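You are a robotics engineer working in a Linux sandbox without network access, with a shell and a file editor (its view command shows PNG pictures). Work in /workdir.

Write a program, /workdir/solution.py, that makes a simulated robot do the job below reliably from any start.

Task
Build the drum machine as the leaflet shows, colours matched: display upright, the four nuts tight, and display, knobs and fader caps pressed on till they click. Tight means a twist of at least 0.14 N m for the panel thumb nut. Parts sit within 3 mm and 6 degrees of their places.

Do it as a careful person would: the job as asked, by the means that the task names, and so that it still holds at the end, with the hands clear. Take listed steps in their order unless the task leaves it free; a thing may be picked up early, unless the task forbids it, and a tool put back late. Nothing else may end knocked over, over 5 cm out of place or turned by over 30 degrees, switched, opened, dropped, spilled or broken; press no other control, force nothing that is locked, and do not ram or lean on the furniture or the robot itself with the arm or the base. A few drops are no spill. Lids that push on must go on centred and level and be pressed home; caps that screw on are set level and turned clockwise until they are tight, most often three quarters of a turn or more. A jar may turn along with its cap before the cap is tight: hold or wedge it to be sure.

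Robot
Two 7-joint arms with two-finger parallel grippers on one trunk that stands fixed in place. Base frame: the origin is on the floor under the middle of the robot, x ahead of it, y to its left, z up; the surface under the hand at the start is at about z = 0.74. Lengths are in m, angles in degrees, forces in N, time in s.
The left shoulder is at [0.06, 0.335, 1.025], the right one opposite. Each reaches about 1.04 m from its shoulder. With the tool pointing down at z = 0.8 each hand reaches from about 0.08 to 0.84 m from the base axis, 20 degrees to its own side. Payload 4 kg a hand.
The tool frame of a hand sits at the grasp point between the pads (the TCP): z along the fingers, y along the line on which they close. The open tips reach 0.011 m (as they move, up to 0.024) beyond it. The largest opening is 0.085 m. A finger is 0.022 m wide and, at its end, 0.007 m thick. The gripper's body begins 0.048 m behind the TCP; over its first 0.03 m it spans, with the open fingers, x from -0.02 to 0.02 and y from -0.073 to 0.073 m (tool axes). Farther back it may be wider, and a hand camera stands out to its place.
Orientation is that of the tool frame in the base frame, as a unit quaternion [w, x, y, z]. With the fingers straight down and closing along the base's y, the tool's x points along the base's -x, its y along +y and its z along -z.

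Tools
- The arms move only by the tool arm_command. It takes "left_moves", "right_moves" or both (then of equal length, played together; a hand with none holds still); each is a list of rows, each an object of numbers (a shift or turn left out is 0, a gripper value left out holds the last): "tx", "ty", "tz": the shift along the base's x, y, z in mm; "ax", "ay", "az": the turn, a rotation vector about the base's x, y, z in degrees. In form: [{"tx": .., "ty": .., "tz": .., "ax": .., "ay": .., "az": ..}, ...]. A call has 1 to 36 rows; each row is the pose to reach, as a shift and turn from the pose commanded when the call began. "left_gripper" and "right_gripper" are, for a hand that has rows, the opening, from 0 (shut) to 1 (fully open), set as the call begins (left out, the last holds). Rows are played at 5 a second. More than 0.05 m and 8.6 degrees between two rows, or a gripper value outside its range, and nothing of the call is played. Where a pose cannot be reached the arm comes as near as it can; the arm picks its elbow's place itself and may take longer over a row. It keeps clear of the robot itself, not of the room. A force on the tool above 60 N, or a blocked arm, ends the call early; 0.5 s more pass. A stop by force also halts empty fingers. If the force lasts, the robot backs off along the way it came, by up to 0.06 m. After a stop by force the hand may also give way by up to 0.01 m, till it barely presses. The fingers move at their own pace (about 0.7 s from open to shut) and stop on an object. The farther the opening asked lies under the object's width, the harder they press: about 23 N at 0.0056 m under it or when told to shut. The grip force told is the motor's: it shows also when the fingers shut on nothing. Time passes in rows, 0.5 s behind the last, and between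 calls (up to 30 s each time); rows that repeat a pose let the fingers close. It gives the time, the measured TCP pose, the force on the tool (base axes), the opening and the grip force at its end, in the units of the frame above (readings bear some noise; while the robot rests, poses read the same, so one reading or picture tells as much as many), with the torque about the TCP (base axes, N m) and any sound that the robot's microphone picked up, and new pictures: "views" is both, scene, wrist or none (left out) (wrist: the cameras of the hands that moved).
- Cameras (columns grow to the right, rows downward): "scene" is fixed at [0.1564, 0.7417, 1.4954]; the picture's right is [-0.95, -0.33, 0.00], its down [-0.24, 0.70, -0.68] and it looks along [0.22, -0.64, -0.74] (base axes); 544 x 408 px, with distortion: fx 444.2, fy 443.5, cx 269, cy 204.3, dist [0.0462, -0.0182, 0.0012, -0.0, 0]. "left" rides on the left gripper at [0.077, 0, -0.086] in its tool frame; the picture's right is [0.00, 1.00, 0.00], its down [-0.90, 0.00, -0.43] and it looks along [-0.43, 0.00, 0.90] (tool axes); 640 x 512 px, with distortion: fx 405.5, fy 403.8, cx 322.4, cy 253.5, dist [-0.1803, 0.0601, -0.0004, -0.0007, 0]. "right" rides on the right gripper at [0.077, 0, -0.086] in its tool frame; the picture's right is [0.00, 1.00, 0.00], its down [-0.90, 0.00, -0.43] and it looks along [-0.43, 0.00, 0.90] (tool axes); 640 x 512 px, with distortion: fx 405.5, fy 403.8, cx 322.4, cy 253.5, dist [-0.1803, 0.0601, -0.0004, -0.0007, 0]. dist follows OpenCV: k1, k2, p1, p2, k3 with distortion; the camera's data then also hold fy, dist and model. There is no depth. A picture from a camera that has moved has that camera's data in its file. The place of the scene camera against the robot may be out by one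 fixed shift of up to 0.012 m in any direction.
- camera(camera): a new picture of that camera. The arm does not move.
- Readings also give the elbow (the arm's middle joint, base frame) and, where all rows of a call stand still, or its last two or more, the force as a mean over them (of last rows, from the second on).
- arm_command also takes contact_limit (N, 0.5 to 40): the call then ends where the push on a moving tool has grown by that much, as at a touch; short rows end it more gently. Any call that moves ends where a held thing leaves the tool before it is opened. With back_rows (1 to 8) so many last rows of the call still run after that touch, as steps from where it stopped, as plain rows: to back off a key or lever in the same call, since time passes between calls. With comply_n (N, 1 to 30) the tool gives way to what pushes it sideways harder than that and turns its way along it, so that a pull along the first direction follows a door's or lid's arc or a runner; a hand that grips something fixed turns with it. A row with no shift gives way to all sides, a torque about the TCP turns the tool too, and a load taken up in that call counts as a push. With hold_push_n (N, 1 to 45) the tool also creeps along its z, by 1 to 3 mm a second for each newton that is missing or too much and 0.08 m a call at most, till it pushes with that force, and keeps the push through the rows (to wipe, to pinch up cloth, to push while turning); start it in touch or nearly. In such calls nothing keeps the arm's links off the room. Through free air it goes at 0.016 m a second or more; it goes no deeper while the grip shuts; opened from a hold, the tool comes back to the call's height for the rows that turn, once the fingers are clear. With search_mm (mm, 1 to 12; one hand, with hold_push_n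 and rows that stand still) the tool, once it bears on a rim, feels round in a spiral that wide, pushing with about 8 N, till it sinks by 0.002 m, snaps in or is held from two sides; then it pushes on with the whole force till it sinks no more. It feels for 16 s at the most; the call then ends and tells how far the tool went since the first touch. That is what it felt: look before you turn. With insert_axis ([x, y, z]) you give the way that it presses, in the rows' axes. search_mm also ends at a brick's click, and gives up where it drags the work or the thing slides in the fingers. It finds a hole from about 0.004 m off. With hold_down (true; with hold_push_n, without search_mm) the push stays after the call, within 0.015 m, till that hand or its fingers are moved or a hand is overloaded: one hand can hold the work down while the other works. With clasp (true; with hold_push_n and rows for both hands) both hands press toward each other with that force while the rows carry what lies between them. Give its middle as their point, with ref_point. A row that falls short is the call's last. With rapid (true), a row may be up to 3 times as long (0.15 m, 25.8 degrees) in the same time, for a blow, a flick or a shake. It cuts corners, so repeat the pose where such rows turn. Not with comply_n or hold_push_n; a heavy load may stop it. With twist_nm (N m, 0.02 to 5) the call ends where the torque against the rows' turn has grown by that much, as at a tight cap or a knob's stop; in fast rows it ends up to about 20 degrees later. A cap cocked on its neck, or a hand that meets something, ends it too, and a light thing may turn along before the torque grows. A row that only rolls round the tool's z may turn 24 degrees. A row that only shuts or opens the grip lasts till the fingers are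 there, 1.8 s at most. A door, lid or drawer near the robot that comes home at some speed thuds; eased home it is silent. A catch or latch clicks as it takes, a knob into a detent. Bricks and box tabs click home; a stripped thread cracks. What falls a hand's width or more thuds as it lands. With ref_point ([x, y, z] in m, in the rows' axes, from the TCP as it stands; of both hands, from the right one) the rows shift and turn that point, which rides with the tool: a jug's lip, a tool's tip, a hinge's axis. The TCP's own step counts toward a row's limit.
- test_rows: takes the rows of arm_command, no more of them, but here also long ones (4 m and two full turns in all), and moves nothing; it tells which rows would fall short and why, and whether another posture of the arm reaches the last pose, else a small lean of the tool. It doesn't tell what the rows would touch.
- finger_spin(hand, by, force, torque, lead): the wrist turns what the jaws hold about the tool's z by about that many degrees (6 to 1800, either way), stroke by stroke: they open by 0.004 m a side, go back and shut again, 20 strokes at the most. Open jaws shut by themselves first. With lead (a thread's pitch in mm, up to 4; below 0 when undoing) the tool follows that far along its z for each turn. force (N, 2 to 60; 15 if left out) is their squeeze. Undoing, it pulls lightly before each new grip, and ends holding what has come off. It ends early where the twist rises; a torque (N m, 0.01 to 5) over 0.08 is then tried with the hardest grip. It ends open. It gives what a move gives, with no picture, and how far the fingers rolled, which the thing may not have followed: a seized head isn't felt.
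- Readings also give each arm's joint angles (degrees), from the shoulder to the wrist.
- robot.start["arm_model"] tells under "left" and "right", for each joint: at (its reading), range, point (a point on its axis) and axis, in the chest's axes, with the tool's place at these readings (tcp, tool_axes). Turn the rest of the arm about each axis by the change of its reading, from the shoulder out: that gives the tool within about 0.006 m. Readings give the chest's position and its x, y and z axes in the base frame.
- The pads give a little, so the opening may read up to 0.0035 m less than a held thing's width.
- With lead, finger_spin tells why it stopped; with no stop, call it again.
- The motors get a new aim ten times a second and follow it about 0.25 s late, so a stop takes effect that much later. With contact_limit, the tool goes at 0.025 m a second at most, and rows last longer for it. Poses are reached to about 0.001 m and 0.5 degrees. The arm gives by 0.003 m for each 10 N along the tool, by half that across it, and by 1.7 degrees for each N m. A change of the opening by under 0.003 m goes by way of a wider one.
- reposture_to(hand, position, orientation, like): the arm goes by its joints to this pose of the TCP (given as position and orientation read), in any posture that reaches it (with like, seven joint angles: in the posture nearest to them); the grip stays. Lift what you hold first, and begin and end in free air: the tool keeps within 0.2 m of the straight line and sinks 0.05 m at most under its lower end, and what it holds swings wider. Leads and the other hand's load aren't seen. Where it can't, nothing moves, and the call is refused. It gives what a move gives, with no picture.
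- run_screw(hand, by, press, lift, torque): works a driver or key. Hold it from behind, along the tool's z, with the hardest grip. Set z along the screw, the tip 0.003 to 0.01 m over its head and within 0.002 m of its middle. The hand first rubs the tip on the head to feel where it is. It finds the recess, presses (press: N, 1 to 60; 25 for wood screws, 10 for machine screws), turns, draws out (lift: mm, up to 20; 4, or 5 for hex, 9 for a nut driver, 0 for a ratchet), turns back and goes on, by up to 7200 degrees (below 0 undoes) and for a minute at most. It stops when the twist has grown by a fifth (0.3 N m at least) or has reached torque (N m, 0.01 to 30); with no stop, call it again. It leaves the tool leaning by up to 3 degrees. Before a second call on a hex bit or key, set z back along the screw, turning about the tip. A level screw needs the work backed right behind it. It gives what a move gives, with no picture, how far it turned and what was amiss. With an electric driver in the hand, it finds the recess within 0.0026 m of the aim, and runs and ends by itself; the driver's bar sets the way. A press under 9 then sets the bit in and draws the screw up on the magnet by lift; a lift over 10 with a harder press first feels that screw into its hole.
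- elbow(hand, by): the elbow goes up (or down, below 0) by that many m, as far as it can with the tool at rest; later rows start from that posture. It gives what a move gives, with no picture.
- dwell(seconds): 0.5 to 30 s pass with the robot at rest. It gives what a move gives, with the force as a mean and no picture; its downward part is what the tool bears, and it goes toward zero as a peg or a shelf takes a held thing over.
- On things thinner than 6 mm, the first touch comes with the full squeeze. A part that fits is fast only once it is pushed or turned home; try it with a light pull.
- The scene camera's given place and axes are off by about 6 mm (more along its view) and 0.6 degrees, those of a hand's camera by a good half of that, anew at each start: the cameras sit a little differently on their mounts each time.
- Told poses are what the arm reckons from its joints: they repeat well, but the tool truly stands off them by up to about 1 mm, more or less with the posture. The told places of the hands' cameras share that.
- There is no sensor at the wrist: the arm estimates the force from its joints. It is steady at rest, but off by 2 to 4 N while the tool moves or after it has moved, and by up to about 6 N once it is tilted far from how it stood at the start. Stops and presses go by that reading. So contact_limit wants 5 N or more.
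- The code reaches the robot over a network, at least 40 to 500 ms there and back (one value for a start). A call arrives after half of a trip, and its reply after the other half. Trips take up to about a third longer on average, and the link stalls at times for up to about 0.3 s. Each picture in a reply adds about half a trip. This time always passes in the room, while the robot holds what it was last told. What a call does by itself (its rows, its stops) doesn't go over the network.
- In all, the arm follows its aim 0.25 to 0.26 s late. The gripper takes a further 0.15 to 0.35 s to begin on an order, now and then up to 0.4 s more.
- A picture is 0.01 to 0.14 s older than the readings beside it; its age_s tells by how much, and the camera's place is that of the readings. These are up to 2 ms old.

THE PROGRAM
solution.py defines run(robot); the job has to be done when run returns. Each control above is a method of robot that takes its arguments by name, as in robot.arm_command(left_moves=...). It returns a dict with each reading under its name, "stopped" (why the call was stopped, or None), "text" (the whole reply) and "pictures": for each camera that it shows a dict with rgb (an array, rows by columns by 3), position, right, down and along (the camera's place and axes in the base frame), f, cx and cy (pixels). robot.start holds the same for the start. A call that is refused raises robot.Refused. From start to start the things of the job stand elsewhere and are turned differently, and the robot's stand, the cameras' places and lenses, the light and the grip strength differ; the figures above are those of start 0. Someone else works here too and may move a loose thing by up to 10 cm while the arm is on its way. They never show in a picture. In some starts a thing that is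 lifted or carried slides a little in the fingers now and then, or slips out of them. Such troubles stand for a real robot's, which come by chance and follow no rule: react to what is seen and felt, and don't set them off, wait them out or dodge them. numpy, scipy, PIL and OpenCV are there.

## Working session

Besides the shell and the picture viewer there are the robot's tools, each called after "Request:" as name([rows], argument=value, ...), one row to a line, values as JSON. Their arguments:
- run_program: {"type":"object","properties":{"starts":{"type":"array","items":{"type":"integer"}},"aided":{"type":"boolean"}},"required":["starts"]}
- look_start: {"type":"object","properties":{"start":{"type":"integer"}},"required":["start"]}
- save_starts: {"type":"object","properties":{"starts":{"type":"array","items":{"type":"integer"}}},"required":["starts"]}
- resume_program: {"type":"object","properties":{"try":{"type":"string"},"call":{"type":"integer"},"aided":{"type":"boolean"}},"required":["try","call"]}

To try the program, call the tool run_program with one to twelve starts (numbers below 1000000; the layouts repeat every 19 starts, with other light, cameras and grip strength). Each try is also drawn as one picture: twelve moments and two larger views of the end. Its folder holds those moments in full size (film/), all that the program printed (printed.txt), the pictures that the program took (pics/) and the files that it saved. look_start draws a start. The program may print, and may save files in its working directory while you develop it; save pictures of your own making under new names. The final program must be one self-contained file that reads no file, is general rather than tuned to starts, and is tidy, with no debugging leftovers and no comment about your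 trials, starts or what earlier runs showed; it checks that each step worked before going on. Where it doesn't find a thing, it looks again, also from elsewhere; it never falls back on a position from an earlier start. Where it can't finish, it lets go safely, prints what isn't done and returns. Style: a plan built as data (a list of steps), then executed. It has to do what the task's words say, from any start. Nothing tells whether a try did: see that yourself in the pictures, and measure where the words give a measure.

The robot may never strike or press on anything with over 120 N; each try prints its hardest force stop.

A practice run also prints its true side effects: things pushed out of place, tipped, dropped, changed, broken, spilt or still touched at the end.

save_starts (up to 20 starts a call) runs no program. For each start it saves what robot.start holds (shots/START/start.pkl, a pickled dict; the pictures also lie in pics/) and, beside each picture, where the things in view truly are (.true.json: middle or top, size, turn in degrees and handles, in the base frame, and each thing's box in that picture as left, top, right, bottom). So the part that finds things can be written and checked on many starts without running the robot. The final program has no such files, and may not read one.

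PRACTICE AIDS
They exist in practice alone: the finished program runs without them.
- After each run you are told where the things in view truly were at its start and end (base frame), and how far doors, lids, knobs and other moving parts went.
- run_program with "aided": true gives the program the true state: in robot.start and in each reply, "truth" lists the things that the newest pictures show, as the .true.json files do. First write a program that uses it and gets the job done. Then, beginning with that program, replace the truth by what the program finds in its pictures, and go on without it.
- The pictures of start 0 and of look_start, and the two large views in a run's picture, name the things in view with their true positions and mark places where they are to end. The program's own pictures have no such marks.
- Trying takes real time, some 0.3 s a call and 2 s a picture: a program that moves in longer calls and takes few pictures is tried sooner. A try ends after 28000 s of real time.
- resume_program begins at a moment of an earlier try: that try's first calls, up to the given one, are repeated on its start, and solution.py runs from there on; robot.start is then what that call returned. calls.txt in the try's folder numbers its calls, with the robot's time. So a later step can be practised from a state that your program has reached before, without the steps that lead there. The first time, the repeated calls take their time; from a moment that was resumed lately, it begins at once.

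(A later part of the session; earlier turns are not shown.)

View /workdir/view/a.png

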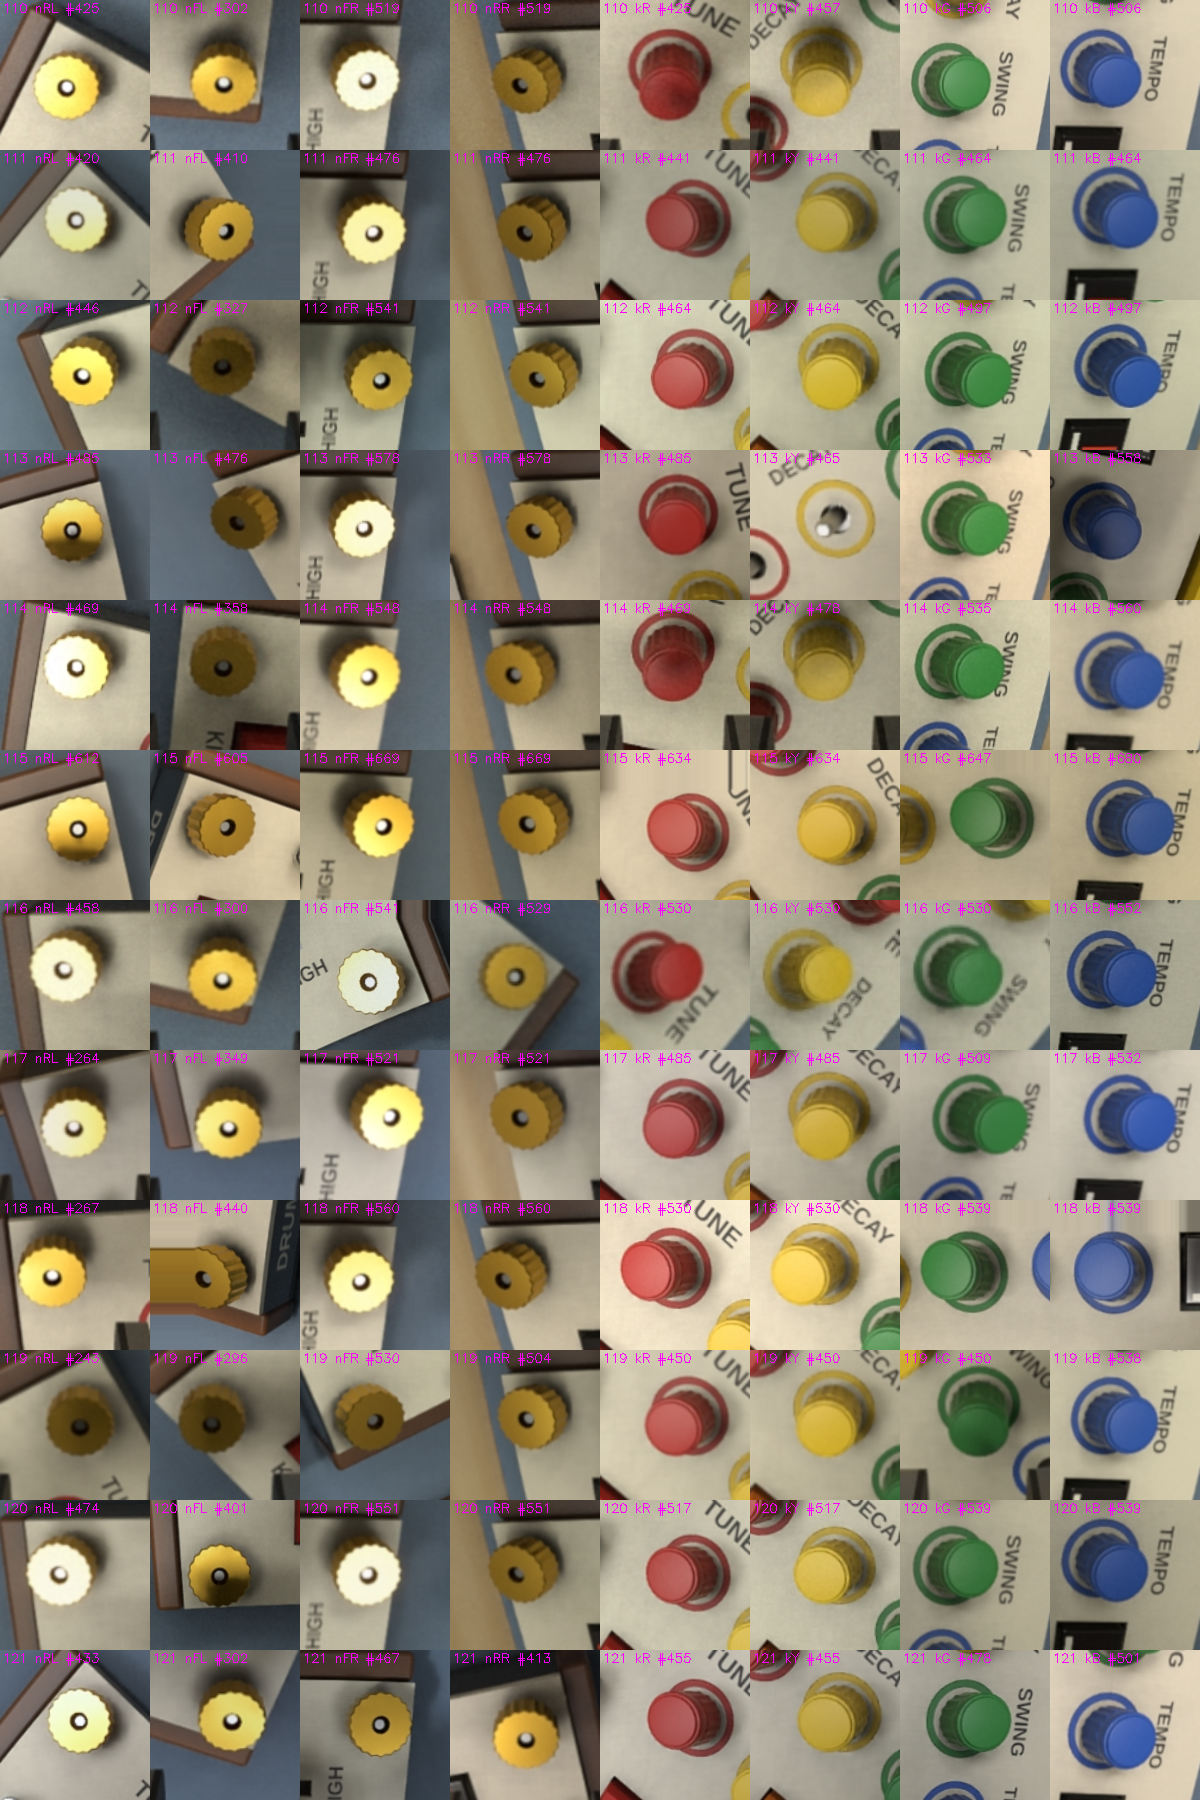

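```bash
cd /workdir; cat src/10_geometry.py src/20_shapes.py src/24_colour.py src/26_kit.py
```

```text
"""Builds the drum machine of the leaflet with two arms and their hand cameras.

The plan (make_plan, at the end) is a list of steps. Things are found by colour, and measured by fitting the edges of their
models to close pictures. Each step checks its own result, and is begun anew after a setback.
"""
import itertools
from dataclasses import dataclass
from functools import cache, cached_property, partial

import cv2
import numpy as np
from scipy.spatial.transform import Rotation

MM = 0.001
X, Y, Z = np.eye(3)
HANDS = ("left", "right")


class Setback(Exception):
    """A step did not work out as meant."""


# ---------------------------------------------------------------- frames

def unit(v):
    v = np.asarray(v, float)
    return v / (np.linalg.norm(v, axis=-1, keepdims=True) + 1e-12)


def frame(rot=None, pos=(0, 0, 0)):
    pose = np.eye(4)
    if rot is not None:
        pose[:3, :3] = rot
    pose[:3, 3] = pos
    return pose


def turn(axis, degrees):
    return Rotation.from_rotvec(unit(axis) * degrees, degrees=True).as_matrix()


def turn_vector(rot):
    return Rotation.from_matrix(rot).as_rotvec(degrees=True)


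def shift(x=0.0, y=0.0, z=0.0):
    return frame(None, (x, y, z))


def inverse(pose):
    return np.linalg.inv(pose)


def carry(pose, points):
    return np.asarray(points) @ pose[:3, :3].T + pose[:3, 3]


def nudge(pose, step):
    """The pose moved in its own axes by a shift (m) and a rotation vector (rad)."""
    return pose @ frame(cv2.Rodrigues(np.array(step[3:6], float))[0], step[:3])


def blend(a, b, share):
    spin = turn_vector(b[:3, :3] @ a[:3, :3].T)
    return frame(turn(spin, np.linalg.norm(spin) * share) @ a[:3, :3], a[:3, 3] + (b[:3, 3] - a[:3, 3]) * share)


def twist_of(pose):
    """The step that nudges the identity into this pose."""
    return np.r_[pose[:3, 3], np.radians(turn_vector(pose[:3, :3]))]


def heading(pose):
    return np.degrees(np.arctan2(pose[1, 0] - pose[0, 1], pose[0, 0] + pose[1, 1]))


def tilt(pose):
    return np.degrees(np.arccos(np.clip(pose[2, 2], -1, 1)))


def level(pose):
    return frame(turn(Z, heading(pose)), pose[:3, 3])


def gap(a, b):
    """Distance (m) and angle (degrees) between two poses."""
    return np.linalg.norm(a[:3, 3] - b[:3, 3]), np.linalg.norm(turn_vector(a[:3, :3] @ b[:3, :3].T))


# ---------------------------------------------------------------- shapes

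def oblong(width, depth, x=0.0, y=0.0):
    return np.array([[-1, -1], [1, -1], [1, 1], [-1, 1]]) * [width / 2, depth / 2] + [x, y]


def circle(diameter, x=0.0, y=0.0, corners=32):
    a = np.arange(corners) * 2 * np.pi / corners
    return np.c_[np.cos(a), np.sin(a)] * diameter / 2 + [x, y]


def at_height(outline, z):
    return np.c_[outline, np.full(len(outline), z)] * MM


class Solid:
    """A convex body between two level outlines, in mm. `plain` ones hide things but show no edges."""

    def __init__(self, outline, bottom, top, upper=None, plain=False):
        low, high = at_height(outline, bottom), at_height(outline if upper is None else upper, top)
        low2, high2 = np.roll(low, -1, 0), np.roll(high, -1, 0)
        sides = unit(np.cross(low2 - low, high - low))
        self.corners = np.r_[low, high]
        self.centre = self.corners.mean(0)
        self.radius = np.linalg.norm(self.corners - self.centre, axis=1).max()
        self.normals = np.r_[sides, [Z, -Z]]
        self.offsets = np.r_[(sides * low).sum(1), top * MM, -bottom * MM]
        self.edges = []
        for i in range(0 if plain else len(low)):
            self.edges += [(low[i], low2[i], sides[i], -Z, False), (high[i], high2[i], sides[i], Z, False),
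                           (low[i], high[i], sides[i], sides[i - 1], len(low) > 8)]

    def depth(self, points):
        """How far the points lie inside; negative outside."""
        return (self.offsets - points @ self.normals.T).min(-1)

    def hides(self, points, eye):
        room = self.offsets - 0.00005 - points @ self.normals.T
        rate = (eye - points) @ self.normals.T
        with np.errstate(divide="ignore", invalid="ignore"):
            t = room / rate
        enter = np.where(rate < 0, t, 0).max(1)
        leave = np.where(rate > 0, t, 1).min(1)
        return (np.maximum(enter, 0) < leave) & ~((rate == 0) & (room < 0)).any(1)


class Shape:
    """Solids and flat marks, with points spread along all their edges."""

    def __init__(self, solids, marks=(), spacing=1.5):
        self.solids = solids
        self.marks = [Solid(outline + 1.5 * unit(outline - outline.mean(0)), z - 1, z, plain=True) for outline, z, _ in marks]
        self.corners = np.concatenate([s.corners for s in solids])
        edges = [e for s in solids for e in s.edges]
        for outline, z, facing in marks:
            ring = at_height(outline, z)
            edges += [(a, b, Z * facing, Z * facing, False) for a, b in zip(ring, np.roll(ring, -1, 0))]
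        rows, owed = [], 0.0
        for a, b, first, second, smooth in edges:
            share = np.linalg.norm(b - a) / (spacing * MM)
            if smooth:
                count = max(1, round(share))
            else:
                count = int(owed + share + 0.5)
                owed += share - count
            for k in range(count):
                rows.append(np.r_[a + (b - a) * (k + 0.5) / count, unit(b - a), first, second, smooth])
        rows = np.array(rows)
        self.points, self.along, self.first, self.second = (rows[:, i:i + 3] for i in (0, 3, 6, 9))
        self.smooth = rows[:, 12] > 0

    def hidden(self, points, eye, solids=None):
        hidden = np.zeros(len(points), bool)
        sight = unit(eye - points)
        for solid in solids or self.solids:
            offset = solid.centre - points
            near = np.flatnonzero(~hidden & ((offset ** 2).sum(1) - (offset * sight).sum(1) ** 2 < solid.radius ** 2))
            if len(near):
                hidden[near] = solid.hides(points[near], eye)
        return hidden

    def visible(self, eye):
        """Indices of the edge points seen from `eye`, and which of them lie on an outline."""
        a = (self.first * (eye - self.points)).sum(1) > 0
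        b = (self.second * (eye - self.points)).sum(1) > 0
        index = np.flatnonzero(np.where(self.smooth, a != b, a | b))
        index = index[~self.hidden(self.points[index], eye)]
        return index, (a != b)[index]


# ---------------------------------------------------------------- colours
# A tint is (log red/green, log blue/green); light is log green. A colour cast only shifts them.

UNSEEN, OTHER, BLUE_MAT, WOOD, CREAM, BLACK, RED, ORANGE, YELLOW, GREEN, BLUE = LABELS = range(11)
COLOUR_NAMES = {RED: "red", ORANGE: "orange", YELLOW: "yellow", GREEN: "green", BLUE: "blue"}
BACKDROPS = {BLUE_MAT: (-0.14, 0.10, 0.0), WOOD: (0.11, -0.28, 0.19), CREAM: (0.04, -0.13, 0.33)}
GLARE = 235
HUES = {RED: (-32, 25), ORANGE: (-68, -32), YELLOW: (-104, -68), GREEN: (-172, -112), BLUE: (95, 160)}


def tint_and_light(rgb):
    logs = np.log(cv2.GaussianBlur(rgb.astype(np.float32), (0, 0), 0.7) + 8)
    return logs[..., [0, 2]] - logs[..., 1:2], logs[..., 1]


def find_cast(views):
    """The shift of tints under which these pictures of one camera show mat, table and panel."""
    tints = np.concatenate([tint_and_light(v.rgb)[0][v.clear & (v.rgb[..., 1] > 70) & (v.rgb.max(2) < 250)] for v in views])
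    bins = np.linspace(-0.41, 0.41, 42)
    counts = [np.histogram2d(*(tints[::7] - known[:2]).T, (bins, bins))[0] for known in BACKDROPS.values()]
    votes = sum(np.sqrt(cv2.GaussianBlur(count, (0, 0), 1.2)) for count in counts)
    casts = np.stack(np.meshgrid(*[bins[1:] - 0.01] * 2, indexing="ij"), -1).reshape(-1, 2)
    return casts[np.argmax(votes.ravel() * np.exp(-0.5 * (casts ** 2).sum(1) / 0.35 ** 2))]


def balance(rgb, clear, cast):
    """Tint and light of each pixel, with the cast taken out and the lit mat at light 0."""
    tint, light = tint_and_light(rgb)
    tint -= cast
    lit = clear & (light > 4.2)
    tints, lights = tint[lit][::7], light[lit][::7]
    levels = np.concatenate([lights[np.linalg.norm(tints - known[:2], axis=1) < 0.06] - known[2] for known in BACKDROPS.values()])
    return tint, light - (np.percentile(levels, 60) if len(levels) > 300 else 4.95)


def label_colours(tint, light):
    labels = np.full(light.shape, OTHER, np.uint8)
    strength = np.linalg.norm(tint, axis=-1)
    hue = np.degrees(np.arctan2(tint[..., 1], tint[..., 0]))
    distances = np.stack([np.linalg.norm(tint - known[:2], axis=-1) for known in BACKDROPS.values()])
    for k, (label, known) in enumerate(BACKDROPS.items()):
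        shade = np.where(distances[k] < 0.075, 1.05, 0.5) if label == CREAM else 1.2
        labels[(distances.argmin(0) == k) & (distances[k] < 0.13) & (light > known[2] - shade)] = label
    labels[(light < -1.25) | ((light < -0.3) & (np.linalg.norm(tint - [0, -0.02], axis=-1) < 0.085))] = BLACK
    for label, (low, high) in HUES.items():
        labels[(hue > low) & (hue <= high) & (strength > {BLUE: 0.34, GREEN: 0.22}.get(label, 0.52))] = label
    return labels


# ---------------------------------------------------------------- the kit, in mm
# Axes as in the leaflet's view from above: x to the right, y to the rear, z up.
# Board and panel have their origin in the middle of the top face, the rest in the middle of the foot.

POSTS = {"rear left": (-112, 72), "front left": (-112, -72), "front right": (112, -72), "rear right": (112, 72)}
PAD_COLUMNS = {RED: -72, ORANGE: -28, YELLOW: 16}
PAD_ROWS = {"rear": -6, "front": -50}
STEMS = [(x, y) for y in PAD_ROWS.values() for x in PAD_COLUMNS.values()]
SHAFTS = {RED: (-74, 46), YELLOW: (-40, 46), GREEN: (-6, 46), BLUE: (28, 46)}
RING_RADIUS = 0.0118    # of the coloured rings round the shafts, in m
HEADER = (69, 46)
LEVERS = {"left": (47, -40), "middle": (68, -12), "right": (89, -28)}
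BOARD_IN_CASE, PANEL_IN_CASE = 14, 29
NAME_ON_CASE = (-108, -28, -85, 16)     # from x, to x, y and z of the lettering on the front wall
THREAD_PITCH, THREAD_TURNS = 0.5, 6
STIFF, TIGHT, BARELY_TIGHT = 0.35, 0.2, 0.16    # N m


def peg(outline, tip, bottom, shoulder, top):
    return [Solid(outline, bottom, shoulder), Solid(outline, shoulder, top, tip)]


CASE_WALLS = ([Solid(oblong(9, 171.8, x, 0), 0, 24.8) for x in (-130.4, 130.4)] +
              [Solid(oblong(250, 3, 0, y), 0, 26) for y in (-83.5, 83.5)] +
              [Solid(oblong(3, 164, x, 0), 0, 26) for x in (-123.5, 123.5)])


def case_shape():
    solids = CASE_WALLS + [Solid(oblong(246, 166), 0, 6.7, plain=True)]
    for x, y in POSTS.values():
        solids += [Solid(circle(11, x, y, 6), 6, 12, plain=True)] + peg(circle(5.2, x, y), circle(3.2, x, y), 12, 37.8, 40.1)
    return Shape(solids, [(oblong(243.8, 163.8), 6.8, 1)], spacing=2)


def board_shape():
    solids = [Solid(oblong(240, 160), -2, 0), Solid(oblong(22, 7, *HEADER), 0, 6)]
    solids += [Solid(oblong(16, 7, x, 21), 0, 2) for x in (-60, -20, 20)]
    for at in STEMS:
        solids += peg(oblong(13, 13, *at), oblong(9.2, 9.2, *at), 0, 4.5, 8.4)
    for at in SHAFTS.values():
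        solids += [Solid(oblong(13.8, 13.8, *at), 0, 7)] + peg(circle(5.8, *at), circle(3.6, *at), 7, 24, 27.8)
    for x, y in LEVERS.values():
        solids += [Solid(oblong(8.8, 55.8, x, -28), 0, 7.8), Solid(oblong(2.8, 5.8, x, y), 7.8, 23.2)]
    return Shape(solids, [(circle(6, *at), 0, 1) for at in POSTS.values()], spacing=2.5)


def panel_shape():
    solids = [Solid(oblong(250, 170), -3, 0)]
    for x in (-112, 112):
        solids += [Solid(oblong(8, 68, x, 0), 21, 29, plain=True)]
        solids += [Solid(oblong(8, 8, x, y), 0, 21, plain=True) for y in (-30, 30)]
    marks = [circle(5.2, *at) for at in POSTS.values()] + [oblong(28.1, 28.1, *at) for at in STEMS]
    marks += [circle(d, *at) for at in SHAFTS.values() for d in (9, 21.2, 25.8)]
    marks += [oblong(38.4, 24.4, *HEADER)] + [oblong(5.4, 47.5, x, -28) for x, _ in LEVERS.values()]
    return Shape(solids, [(m, 0, 1) for m in marks], spacing=2.5)


@dataclass
class Sign:
    """Two patches (mm) on a part's top or underside, and by how much the first is lighter, or redder, than the second."""
    inner: np.ndarray
    outer: np.ndarray
    z: float
    contrast: float
    redness: bool = False


def dots(width, depth, x=0.0, y=0.0):
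    return np.array(list(itertools.product(np.linspace(-0.5, 0.5, 13), np.linspace(-0.5, 0.5, 7)))) * [width, depth] + [x, y]


@dataclass(eq=False)
class Kind:
    name: str
    shape: Shape
    colours: tuple
    grips: dict = None      # the tool's turn about the part's z: the width between the jaws there; the best first
    tips: tuple = None      # where the finger tips hold it when it is put in place, in mm
    turns: tuple = (0,)     # the turns under which it looks and fits the same; None if it is round
    rest: float = 0.0       # how far over its seat the hand brings it without force
    push: float = 0.0       # the force that makes it click
    thumb: tuple = None     # where it may be pressed from above, in mm
    signs: tuple = ()
    accents: tuple = ()     # other colours that parts of it show

    @cached_property
    def middle(self):
        return (self.shape.corners.max(0) + self.shape.corners.min(0)) / 2

    @cached_property
    def size(self):
        return np.ptp(self.shape.corners, axis=0)

    @cached_property
    def core(self):
        """The middle of its largest piece."""
        return max(self.shape.solids, key=lambda solid: np.ptp(solid.corners, axis=0).prod()).centre


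def all_round(width):
    return dict.fromkeys(range(0, 360, 15), width)


def rails(x, length, top):
    return Kind("rails", Shape([Solid(oblong(11, length, at, 0), top - 12, top) for at in (-x, x)], spacing=20), (WOOD,))


MAT_HEIGHT = 0.0087
MAT_RIM = oblong(852, 334)
MAT = Kind("mat", Shape([Solid(oblong(846, 328), -8.7, 0)], spacing=5), (BLUE_MAT,))
CASE = Kind("case", case_shape(), (BLACK, OTHER, ORANGE), grips={0: 0.003, 180: 0.003}, tips=(0, -83.5, 14))
BOARD = Kind("board", board_shape(), (GREEN,), grips={90: 0.057, 270: 0.057}, tips=(-6, -6, 1.5), thumb=(-6, -6, 0))
PANEL = Kind("panel", panel_shape(), (CREAM,), grips={90: 0.016, 270: 0.016}, tips=(-6, -6, -4), rest=0.0115, thumb=(0, 25, 0))
RAILS = {BOARD: rails(70, 146, -2), PANEL: rails(95, 158, -3)}
PAD = Kind(
    "pad", Shape([Solid(oblong(31.2, 31.2), 0, 2.5)] + peg(oblong(25.9, 25.9), oblong(22.4, 22.4), 2.5, 17.2, 20.7), spacing=1.2),
    (RED, ORANGE, YELLOW), grips=dict.fromkeys((0, 90, 180, 270), 0.026), tips=(0, 0, 8), turns=(0, 90, 180, 270), rest=0.0008)
DISPLAY = Kind(
    "display", Shape([Solid(oblong(35.5, 21.8), 0, 9), Solid(oblong(35.5, 21.8), 9, 17.2)],
                     [(oblong(30.2, 2.5, 0, -8), 17.2, 1), (oblong(22.6, 7.6), 0, -1)], spacing=1),
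    (BLACK,), grips={0: 0.022, 180: 0.022, 90: 0.036, 270: 0.036}, tips=(0, 0, 5), rest=0.0036, push=16, thumb=(0, 0, 17.2),
    signs=(Sign(dots(26, 1, 0, -8), dots(26, 1, 0, 8.5), 17.2, 0.6), Sign(dots(22, 9, 0, 1), dots(30, 0, 0, 9.7), 17.2, 0.15, True),
           Sign(dots(22, 9), dots(30, 0, 0, 9.7), 0, 0, True)), accents=(RED, ORANGE))
NUT = Kind(
    "nut", Shape([Solid(circle(11.7), 0, 4), Solid(circle(19.5), 4, 12.8)],
                 [(circle(5.4), 12.8, 1), (circle(5.4), 0, -1)], spacing=0.8),
    (YELLOW,), grips=all_round(0.019), tips=(0, 0, 3.5), turns=None, rest=0.003, thumb=(0, 0, 12.8),
    signs=(Sign(circle(2.5), circle(9), 12.8, -0.5), Sign(circle(2.5), circle(8.5), 0, -0.5)), accents=(ORANGE,))
KNOB = Kind(
    "knob", Shape([Solid(circle(17.5), 0, 16.6), Solid(circle(15.4), 16.6, 18.1)], spacing=0.8),
    (RED, YELLOW, GREEN, BLUE), grips=all_round(0.018), tips=(0, 0, 5), turns=None, rest=0.0015, push=13, thumb=(0, 0, 18.1),
    signs=(Sign(circle(3), circle(11), 18.1, 0), Sign(circle(3), circle(12), 0, -0.4)))
CAP = Kind(
    "fader cap", Shape([Solid(oblong(11.6, 19.6), 0, 15)], [(oblong(11, 2), 15, 1)], spacing=0.8),
    (BLACK,), grips={0: 0.020, 180: 0.020, 90: 0.012, 270: 0.012}, tips=(0, 0, 4), turns=(0, 180), rest=0.0012, push=15,
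    thumb=(0, 0, 15),
    signs=(Sign(dots(8, 0.6), np.r_[dots(8, 2, 0, -5), dots(8, 2, 0, 5)], 15, 0.5),))
SMALL_KINDS = (PAD, DISPLAY, NUT, KNOB, CAP)


@dataclass(eq=False)
class Thing:
    kind: Kind              # None for a patch of colour that has not been looked at closely
    pose: np.ndarray
    colour: int = OTHER
    breadth: float = 0.0
    fitted: bool = False    # it is in its place
    home: bool = False      # and has clicked, or is tight
    turned: float = 0.0     # by how many degrees it has been screwed on

    @property
    def place(self):
        return carry(self.pose, self.kind.middle) if self.kind else self.pose[:3, 3]

    def blur(self):
        """Makes a mere patch of colour of it again."""
        self.kind, self.pose = None, shift(*self.place)

    def resembles(self, other, distance, angle):
        """Whether the other is of the same kind and lies the same way, within this distance and angle."""
        return self.kind is other.kind and alike(self.kind, self.pose, other.pose, distance, angle)

    def covers(self, points, eye, solids=None):
        """Which points this thing hides from the eye."""
        back = inverse(self.pose)
        return self.kind.shape.hidden(carry(back, points), carry(back, eye), solids)

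    def spans(self, points, margin=0.0):
        """Which points lie within its outline from above."""
        return (np.abs(carry(inverse(level(self.pose)), points)[..., :2]) < self.kind.size[:2] / 2 + margin).all(-1)


# ---------------------------------------------------------------- the gripper, in its tool frame

STROKE = 0.085


def tip_reach(width):
    """How far the finger tips stand beyond the TCP at this opening."""
    return 0.0237 - 0.0572 + np.sqrt(0.0572 ** 2 - (width / 2 - 0.007) ** 2)


def finger_shape(width, end=18):
    tip, half = tip_reach(width) / MM, width / 2 / MM
    solids = []
    for side in (-1, 1):
        pad = side * (half + 3.3)
        solids += peg(oblong(22, 6.6, 0, pad), oblong(end, 6.6, 0, pad), tip - 37.5, tip - 2.5, tip)
        solids += [Solid(oblong(15, 7, 0, side * (half + 10.1)), tip - 42, tip - 6.5, plain=True),
                   Solid(oblong(38, 75, 0, side * 40), tip - 95, tip - 38, oblong(28, 24, 0, side * (half + 12.5)), plain=True)]
    return Shape(solids, spacing=1)


HAND_BODY = [Solid(oblong(40, 146), -78, -48), Solid(circle(76, corners=12), -125, -78),
             Solid(oblong(25, 40, -40.5, 0), -122, -80), Solid(oblong(62, 46, 66, 0), -115, -80),
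             Solid(oblong(128, 96, 16, 0), -180, -125), Solid(circle(92, corners=12), -310, -180)]


def skin(solids, spacing):
    """Points all over these solids."""
    found = []
    for solid in solids:
        low, high = solid.corners.min(0), solid.corners.max(0)
        axes = [np.linspace(a, b, 2 + int((b - a) / spacing)) for a, b in zip(low, high)]
        points = np.stack(np.meshgrid(*axes), -1).reshape(-1, 3)
        depth = solid.depth(points)
        found += [solid.corners, points[(depth > -1e-6) & (depth < spacing / 2)]]
    return np.concatenate(found)


BODY_SKIN = skin(HAND_BODY, 0.014)


@cache
def finger_skins(millimetres):
    """Close points on the finger ends, taken as square, and wider ones on the links and the hand behind them."""
    solids = finger_shape(millimetres * MM, end=22).solids
    return skin(solids[:3] + solids[4:7], 0.0035), np.r_[skin([solids[3], solids[7]], 0.014), BODY_SKIN]
```

```bash
cd /workdir; cat src/60_rig.py; sed -n 45,140p src/80_builder.py
```

```text
# ---------------------------------------------------------------- getting about, and looking

class Rig:
    """Both arms at the bench. One works at a time; the other waits at its side."""

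    def __init__(self, robot):
        self.bench = Bench()
        self.arms = [Arm(robot, name) for name in HANDS]
        self.parked, self.overview = set(), []
        self.offsets = itertools.cycle([(0.0, 0.0), (0.03, -0.05), (-0.02, 0.05)])
        self.studied, self.decoys = [], []      # places that were looked at closely, and those where nothing was
        self.shunned = []                       # tool poses at which a grip has failed

    def raised(self, pose, extra=0.0):
        """The pose raised till the hand and what it holds clear everything on the mat."""
        lowest = min(carry(pose, points)[:, 2].min() for points in finger_skins(20))
        return shift(z=max(0.0, self.bench.ceiling + 0.02 + extra - lowest)) @ pose

    def overhead(self, arm, pose, extra=0.0):
        """The pose raised, and drawn back from the leaflet and from the ends of the arm's reach."""
        pose = self.raised(pose, extra)
        if self.bench.mat and pose[2, 3] < self.bench.table + 0.28:
            farthest = max(pose[0, 3], arm.wrist(pose)[0] - 0.05)
            pose = shift(x=min(0.0, self.bench.mat.pose[0, 3] + 0.10 - farthest)) @ pose
        return arm.at_ease(pose)

    def way_over(self, arm, pose, joints):
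        """Poses that lead up from where the hand is, and straight over everything to above the pose."""
        way = arm.route(self.overhead(arm, arm.aim), self.overhead(arm, pose), joints)
        return [self.raised(arm.aim), *(self.overhead(arm, step) for step in way)]

    def swing_over(self, arm, pose, joints):
        """Takes the hand above the pose by the joints, or straight if they find no way; gives the reason for a stop, or None."""
        swing = partial(arm.swing_to, self.overhead(arm, pose, 0.06), joints)
        stop = arm.go(self.raised(arm.aim), self.overhead(arm, arm.aim, 0.06))
        if stop in (None, FELL_SHORT):
            stop = swing()
        if stop == FELL_SHORT:
            stop = arm.go(*self.way_over(arm, pose, joints))
        return swing() if stop == FELL_SHORT else stop

    def travel(self, arm, pose, **options):
        """Takes the hand up, over everything, and straight down to the pose."""
        joints = arm.posture(pose)
        if joints is None:
            raise Setback("the place is out of reach")
        ending = [self.raised(pose)] * 2 + [blend(self.raised(pose), pose, 0.6)] + [pose] * 3
        stop = FELL_SHORT
        if arm.is_plain(arm.joints) and arm.is_plain(joints):
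            stop = arm.go(*self.way_over(arm, pose, joints), *ending, **options)
        if stop == FELL_SHORT:
            stop = self.swing_over(arm, pose, joints) or arm.go(*ending, **options)
        if stop:
            arm.barred.append(arm.wrist(pose))
            raise Setback(stop)

    def lift_bars(self):
        """Lets the arms try again for the places that they have not got to."""
        for arm in self.arms:
            arm.barred.clear()

    def park(self, arm):
        """Takes the hand to the arm's own side, with the elbow out of the other arm's way."""
        if arm not in self.parked:
            pose = downward((0.30, 0.58 * arm.side, self.bench.table + 0.29), 180 + 45 * arm.side)
            self.travel(arm, pose)
            if arm.joints[2] > 30:
                arm.swing_to(pose, arm.posture(pose))
            self.parked.add(arm)

    def look_from(self, arm, pose, width=None):
        """Takes this hand to the pose, with the other out of the way, and gives its picture."""
        for other in self.arms:
            if other is not arm:
                self.park(other)
        self.parked.discard(arm)
        self.travel(arm, pose, width=width, look=True)
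        return arm.view()

    def arms_for(self, *points):
        """The arms, the best one for working at these points first."""
        def strain(arm):
            stretches = np.array([arm.stretch(downward(point + Z * 0.03)) for point in points])
            return 100 * np.maximum(np.abs(stretches - 0.485) - 0.215, 0).sum() + 0.5 * (arm in self.parked) + stretches.mean()
        return sorted(self.arms, key=strain)

    def outlooks(self, point, distance, rolls, arms):
        """An arm, and poses of it that differ by a roll of the wrist and show the point from as many sides."""
        relief = Relief(self.bench)
        for lean, arm, extra in itertools.product((0, -10, 10, -20, 20, -30, 30, -40), arms, (0, 0.02, 0.04, 0.07)):
            middle = downward(point, arm.facing(point), lean) @ shift(z=-distance - extra)
            sense = 1 if arm.side * arm.joints[6] * rolls[0] > 0 else -1
            poses = [middle @ frame(turn(Z, sense * roll)) for roll in rolls]
            if all(arm.posture(pose) is not None and relief.clearance(pose, STROKE) > 0.012 for pose in poses):
                return arm, poses
        raise Setback("no hand can look at that place")

    def look_round(self, point, distance, rolls, arms):
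        """Pictures of the point from several sides, each taken when it is asked for."""
        arm, poses = self.outlooks(point, distance, rolls, arms)
        yield self.look_from(arm, poses[0], STROKE)
        for pose in poses[1:]:
            yield arm.look(pose)

    def survey(self):
        """Takes pictures of the whole working area, each time from a little elsewhere, and finds the large things in them."""
        self.overview, offset = [], next(self.offsets)
        for arm in sorted(self.arms, key=lambda arm: arm in self.parked):
            views = []
            for x, y in ((0.66, 0.14), (0.36, 0.14), (0.36, 0.43), (0.66, 0.43)):
                point = np.array([x + offset[0], arm.side * y + offset[1], self.bench.table])
                views.append(self.look_from(arm, arm.at_ease(arm.vantage(point, 0.43, 180, 0 if x < 0.5 else -20)), STROKE))
            arm.cast = find_cast(views)
            self.overview += views
        self.bench.find_table(self.overview)
        loose = [kind for kind in (BOARD, PANEL, CASE) if self.bench.large.get(kind) not in self.bench.assembly]
        for kind in loose:
            self.bench.find_large(kind, self.overview)
        deck = self.bench.deck
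        if not any(deck.spans(self.bench.large[kind].place, 0.05) for kind in loose):
            self.bench.find_large(deck.kind, self.overview)

    def take_stock(self):
        """Notes where small parts lie in the pictures of the last survey."""
        for view in self.overview:
            view.refresh()
        self.bench.find_table(self.overview)
        self.bench.find_large(self.bench.deck.kind, self.overview)
        self.bench.spot_parts(self.overview, *AREA, 0.002)

    def tune_camera(self, hand):
        """Calibrates that hand's camera on the board or the panel, whichever lies nearer."""
        arm = self.arms[HANDS.index(hand)]
        thing = min((self.bench.large[kind] for kind in RAILS), key=lambda thing: np.linalg.norm(thing.place - arm.shoulder))
        point, views = thing.pose[:3, 3], []
        for roll, distance, pitch in ((-135, 0.14, 0), (-70, 0.12, 15), (0, 0.09, -12), (70, 0.10, 0), (135, 0.13, 15)):
            poses = [downward(point, arm.facing(point), lean) @ frame(turn(Z, roll) @ turn(Y, -pitch)) @ shift(z=-distance)
                     for lean in (0, -10, -20, -30)]
            views += [self.look_from(arm, pose, STROKE) for pose in [pose for pose in poses if arm.posture(pose) is not None][:1]]
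        fits = [hunt(view, thing.kind.shape, thing.pose) for view in views]
        good = [(view, pose) for view, (pose, score) in zip(views, fits) if score > 0.45]
        if len(good) < 3 or max(gap(pose, good[0][1])[0] for _, pose in good) > 0.035:
            self.survey()
            raise Setback(f"the {thing.kind.name} is not where it was")
        height = self.bench.mat.pose[2, 3] - RAILS[thing.kind].shape.corners[:, 2].min()
        thing.pose = calibrate(arm, [view for view, _ in good], thing.kind.shape, [pose for _, pose in good], height)
        self.bench.rests[thing.kind].pose = level(thing.pose)

    def measure(self, thing, arms):
        """Looks at a large thing from opposite sides, to learn just where it is now, and where the case under it is."""
        case = self.bench.large[CASE]
        for again in (False, True):
            views = list(self.look_round(thing.pose[:3, 3], 0.13, (-90, 0, 90), arms))
            if self.bench.follow(thing, views, 0.04):
                if thing not in self.bench.assembly and case.spans(thing.place):
                    self.bench.follow(case, views, 0.01)
                return
            if not again:
                self.survey()
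        raise Setback(f"the {thing.kind.name} cannot be made out")

    def search_near(self, point):
        """Looks for small parts round a place where one was moved or dropped."""
        views = list(self.look_round(np.r_[point[:2], self.bench.table], 0.24, (-90, 0, 90), self.arms_for(point)))
        self.bench.spot_parts(views, point[:2] - 0.17, point[:2] + 0.17, 0.0015)

    def study(self, patch, arms):
        """Looks closely at a patch of colour. Gives the part that lies there, which is then known, or None."""
        views, place, deck = [], patch.place, self.bench.deck
        earlier = sum(np.linalg.norm(place - other) < 0.015 for other in self.studied)
        rolls, distance = ((-60, 60, 150), (-125, -5, 115))[earlier % 2], (0.055, 0.07)[earlier // 2 % 2]
        self.studied.append(place)
        self.decoys.append(place)
        for view in self.look_round(place, distance, rolls, arms):
            views.append(view)
            if len(views) > 1:
                if deck.spans(place):
                    self.bench.follow(deck, views, 0.005)
                part, sure = Sighting(self.bench, views, patch).recognise()
                if sure:
                    break
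        self.bench.parts.remove(patch)
        if part:
            self.decoys.pop()
            self.bench.parts = [other for other in self.bench.parts if other.fitted or np.linalg.norm(other.place - part.place) > 0.01]
            self.bench.parts.append(part)
        self.bench.spot_parts(views, place[:2] - 0.06, place[:2] + 0.06, 0.0012)
        if part is None and sure:
            self.decoys.pop()
            self.search_near(place)
            self.decoys.append(place)
        return part

    def suspect(self, place, like):
        """Notes that a part like this one may be at the place, unless something loose was seen there."""
        self.decoys.clear()
        if all(part.fitted or part is like or np.linalg.norm((part.place - place)[:2]) > 0.012 for part in self.bench.parts):
            self.bench.parts.append(Thing(None, shift(*place), like.colour, like.breadth))

    def reconsider(self, colour):
        """Gives up what the loose parts of this colour were taken for, and which patches were found empty."""
        self.decoys.clear()
        for part in self.bench.parts:
            if part.colour == colour and not part.fitted:
                part.blur()

    def is_decoy(self, part):
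        """Whether this is a patch at which close looks from all sides have found nothing."""
        return part.kind is None and sum(np.linalg.norm(part.place - decoy) < 0.008 for decoy in self.decoys) > 1

    def candidates(self, kind, colour, goal, leeway):
        """The loose parts and patches that may be such a part, the likeliest and nearest first."""
        def unlikeness(part):
            if part.kind:
                return -1 if part.kind is kind and part.colour == colour else np.inf
            if self.is_decoy(part):
                return np.inf
            off_colour = 0 if part.colour == colour else 0.5 if part.colour in kind.accents else 2
            return 3 * abs(np.log(part.breadth / np.sqrt(kind.size[:2].prod()))) + off_colour

        parts = [part for part in self.bench.parts if not part.fitted and unlikeness(part) < leeway]
        return sorted(parts, key=lambda part: unlikeness(part) + np.linalg.norm(part.place - goal))

    def find(self, kind, colour, goal):
        """A loose part of this kind and colour, looked at closely. Looks again, and from elsewhere, till there is one."""
        looks = [], [], [partial(self.search_near, goal)], [self.survey, self.take_stock, partial(self.reconsider, colour)]
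        for leeway, actions in zip((1.3, 2.5, 2.5, 6.0), looks):
            for action in actions:
                action()
            for _ in range(10):
                parts = self.candidates(kind, colour, goal, leeway)
                if not parts:
                    break
                if parts[0].kind:
                    return parts[0]
                self.study(parts[0], self.arms_for(parts[0].place, goal))
        raise Setback(f"no {kind.name} of that colour is in sight")

    def lettering(self, case):
        """Whether the wall that is the front one in this pose of the case bears the name."""
        first, last, y, z = NAME_ON_CASE
        wall = carry(case, at_height(np.c_[np.arange(first, last, 0.5), np.full(2 * (last - first), y)], z))
        before = wall.mean(0) - 0.05 * case[:3, 1]
        for view in self.look_round(before, 0.075, (-130, -40, 40, 130), self.arms_for(before)):
            if unit(view.eye - wall.mean(0)) @ -case[:3, 1] > 0.3 and view.shows(wall).mean() > 0.7:
                light = view.sample(view.balanced[1], view.project(wall[view.shows(wall)])[None])[0]
                return np.median(np.ptp(np.lib.stride_tricks.sliding_window_view(light, 14), axis=1)) > 0.22
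        raise Setback("the wall of the case cannot be seen")

    def grasp(self, move):
        """Shuts the jaws on the thing; gives the tool's pose."""
        arm, tool = move.arm, self.sight(move)
        arm.feel(tool @ shift(z=0.005 - STANDOFF), tool)
        self.held = move
        if gap(arm.pose, tool)[0] < JAMMED * (1 if move.seating else 2.2) and not arm.go(width=0) and move.holds_at(arm.width):
            return tool
        self.rig.shunned.append(tool)
        self.empty()
        raise Setback("the grip did not take")

    def pick_up(self, move):
        """Grips the thing and lifts it a little; lets it down again if it holds fast."""
        self.grasp(move)
        arm, start, move.lifted = move.arm, move.arm.aim, True
        stop = arm.go(shift(z=0.015) @ start, stride=0.008)
        if stop or (arm.force[2] < -6 and arm.pose[2, 3] - start[2, 3] < 0.0125):
            arm.feel(start)
            move.lifted = False
            self.empty()
            raise Setback("what the hand took holds fast")

    def let_go(self, opening):
        """Opens the jaws, draws the hand back, and gives its picture."""
        arm, self.held = self.held.arm, None
        arm.go(width=max(opening, arm.width))
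        away = arm.aim @ shift(z=-STANDOFF)
        arm.go(blend(arm.aim, away, 0.15), blend(arm.aim, away, 0.4), away, away, away, look=True)
        return arm.view()

    def lay_down(self, pose, opening):
        move = self.held
        tool = pose @ move.grip.pose
        self.rig.travel(move.arm, shift(z=HOVER) @ tool)
        move.arm.feel(tool, stride=0.004)
        move.thing.pose = pose
        self.let_go(opening)
        self.doubt(move.thing)

    def shift_aside(self, move):
        self.pick_up(move)
        self.lay_down(move.goal, move.give.opening)

    def empty(self):
        """Lets go of what is held, or sets it down; looks for it if it has slipped out."""
        move = self.held
        if move is None:
            return
        arm, thing = move.arm, move.thing
        if not move.lifted:
            self.let_go(move.take.opening)
            return self.doubt(thing)
        arm.go(width=0)
        if arm.width > 0.004:
            return self.lay_down(Planner(self.rig, thing).refuge(move), move.take.opening)
        self.held, fallen = None, arm.pose @ inverse(move.grip.pose)
        arm.go(shift(z=0.06) @ arm.aim)
        if thing.kind in SMALL_KINDS:
            self.bench.parts.remove(thing)
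            self.rig.search_near(fallen[:3, 3])
            if move.seating and np.linalg.norm((fallen - move.goal)[:2, 3]) < 0.03:
                self.rig.suspect(carry(move.goal, thing.kind.middle), thing)
        else:
            self.rig.survey()
            self.doubt(thing)

    def clear(self, zone, near, but=None):
        """Looks closely at one patch for which `zone` is true, or else takes one loose part out of it; tells whether it did."""
        parts = [part for part in self.bench.parts if not (part.fitted or part is but or self.rig.is_decoy(part)) and zone(part.place)]
        for part in sorted(parts, key=lambda part: (part.kind is not None, np.linalg.norm(part.place - near))):
            if part.kind is None:
                self.rig.study(part, self.rig.arms_for(part.place))
                return True
            move = Planner(self.rig, part, zone).removal()
            if move:
                self.shift_aside(move)
                return True
        return False

    def grip_seen(self, view):
        """The tool's pose in the frame of what it holds, as the picture shows it."""
        kind, meant = self.held.thing.kind, view.tool @ inverse(self.held.grip.pose)
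        if kind in SMALL_KINDS:
            starts = [shift(z=-slide) @ meant for slide in (0, 0.003, 0.006)]
            fits = [track([view], kind.shape, start, CLOSE_FIT, BETWEEN_JAWS, pivot=frame(view.tool[:3, :3], start[:3, 3]))
                    for start in starts]
            seen, score = max(fits, key=lambda fit: fit[1])
            way, down, across = view.aside(kind, seen, meant), view.aside(kind, shift(z=-MM) @ meant, meant), view.tool[:3, 1]
            slide = MM * (way @ down) / (down @ down)
            pose = shift(*(across * (way @ across) - Z * slide if slide > 0.002 else way)) @ meant
        else:
            pose, score = track([view], kind.shape, meant, WIDE_FIT)
            seen = pose
        if score < 0.3 or gap(pose, meant)[0] > (0.006 if kind in SMALL_KINDS else 0.012) or gap(seen, meant)[1] > 7:
            raise Setback(f"the {kind.name} has slid in the fingers")
```

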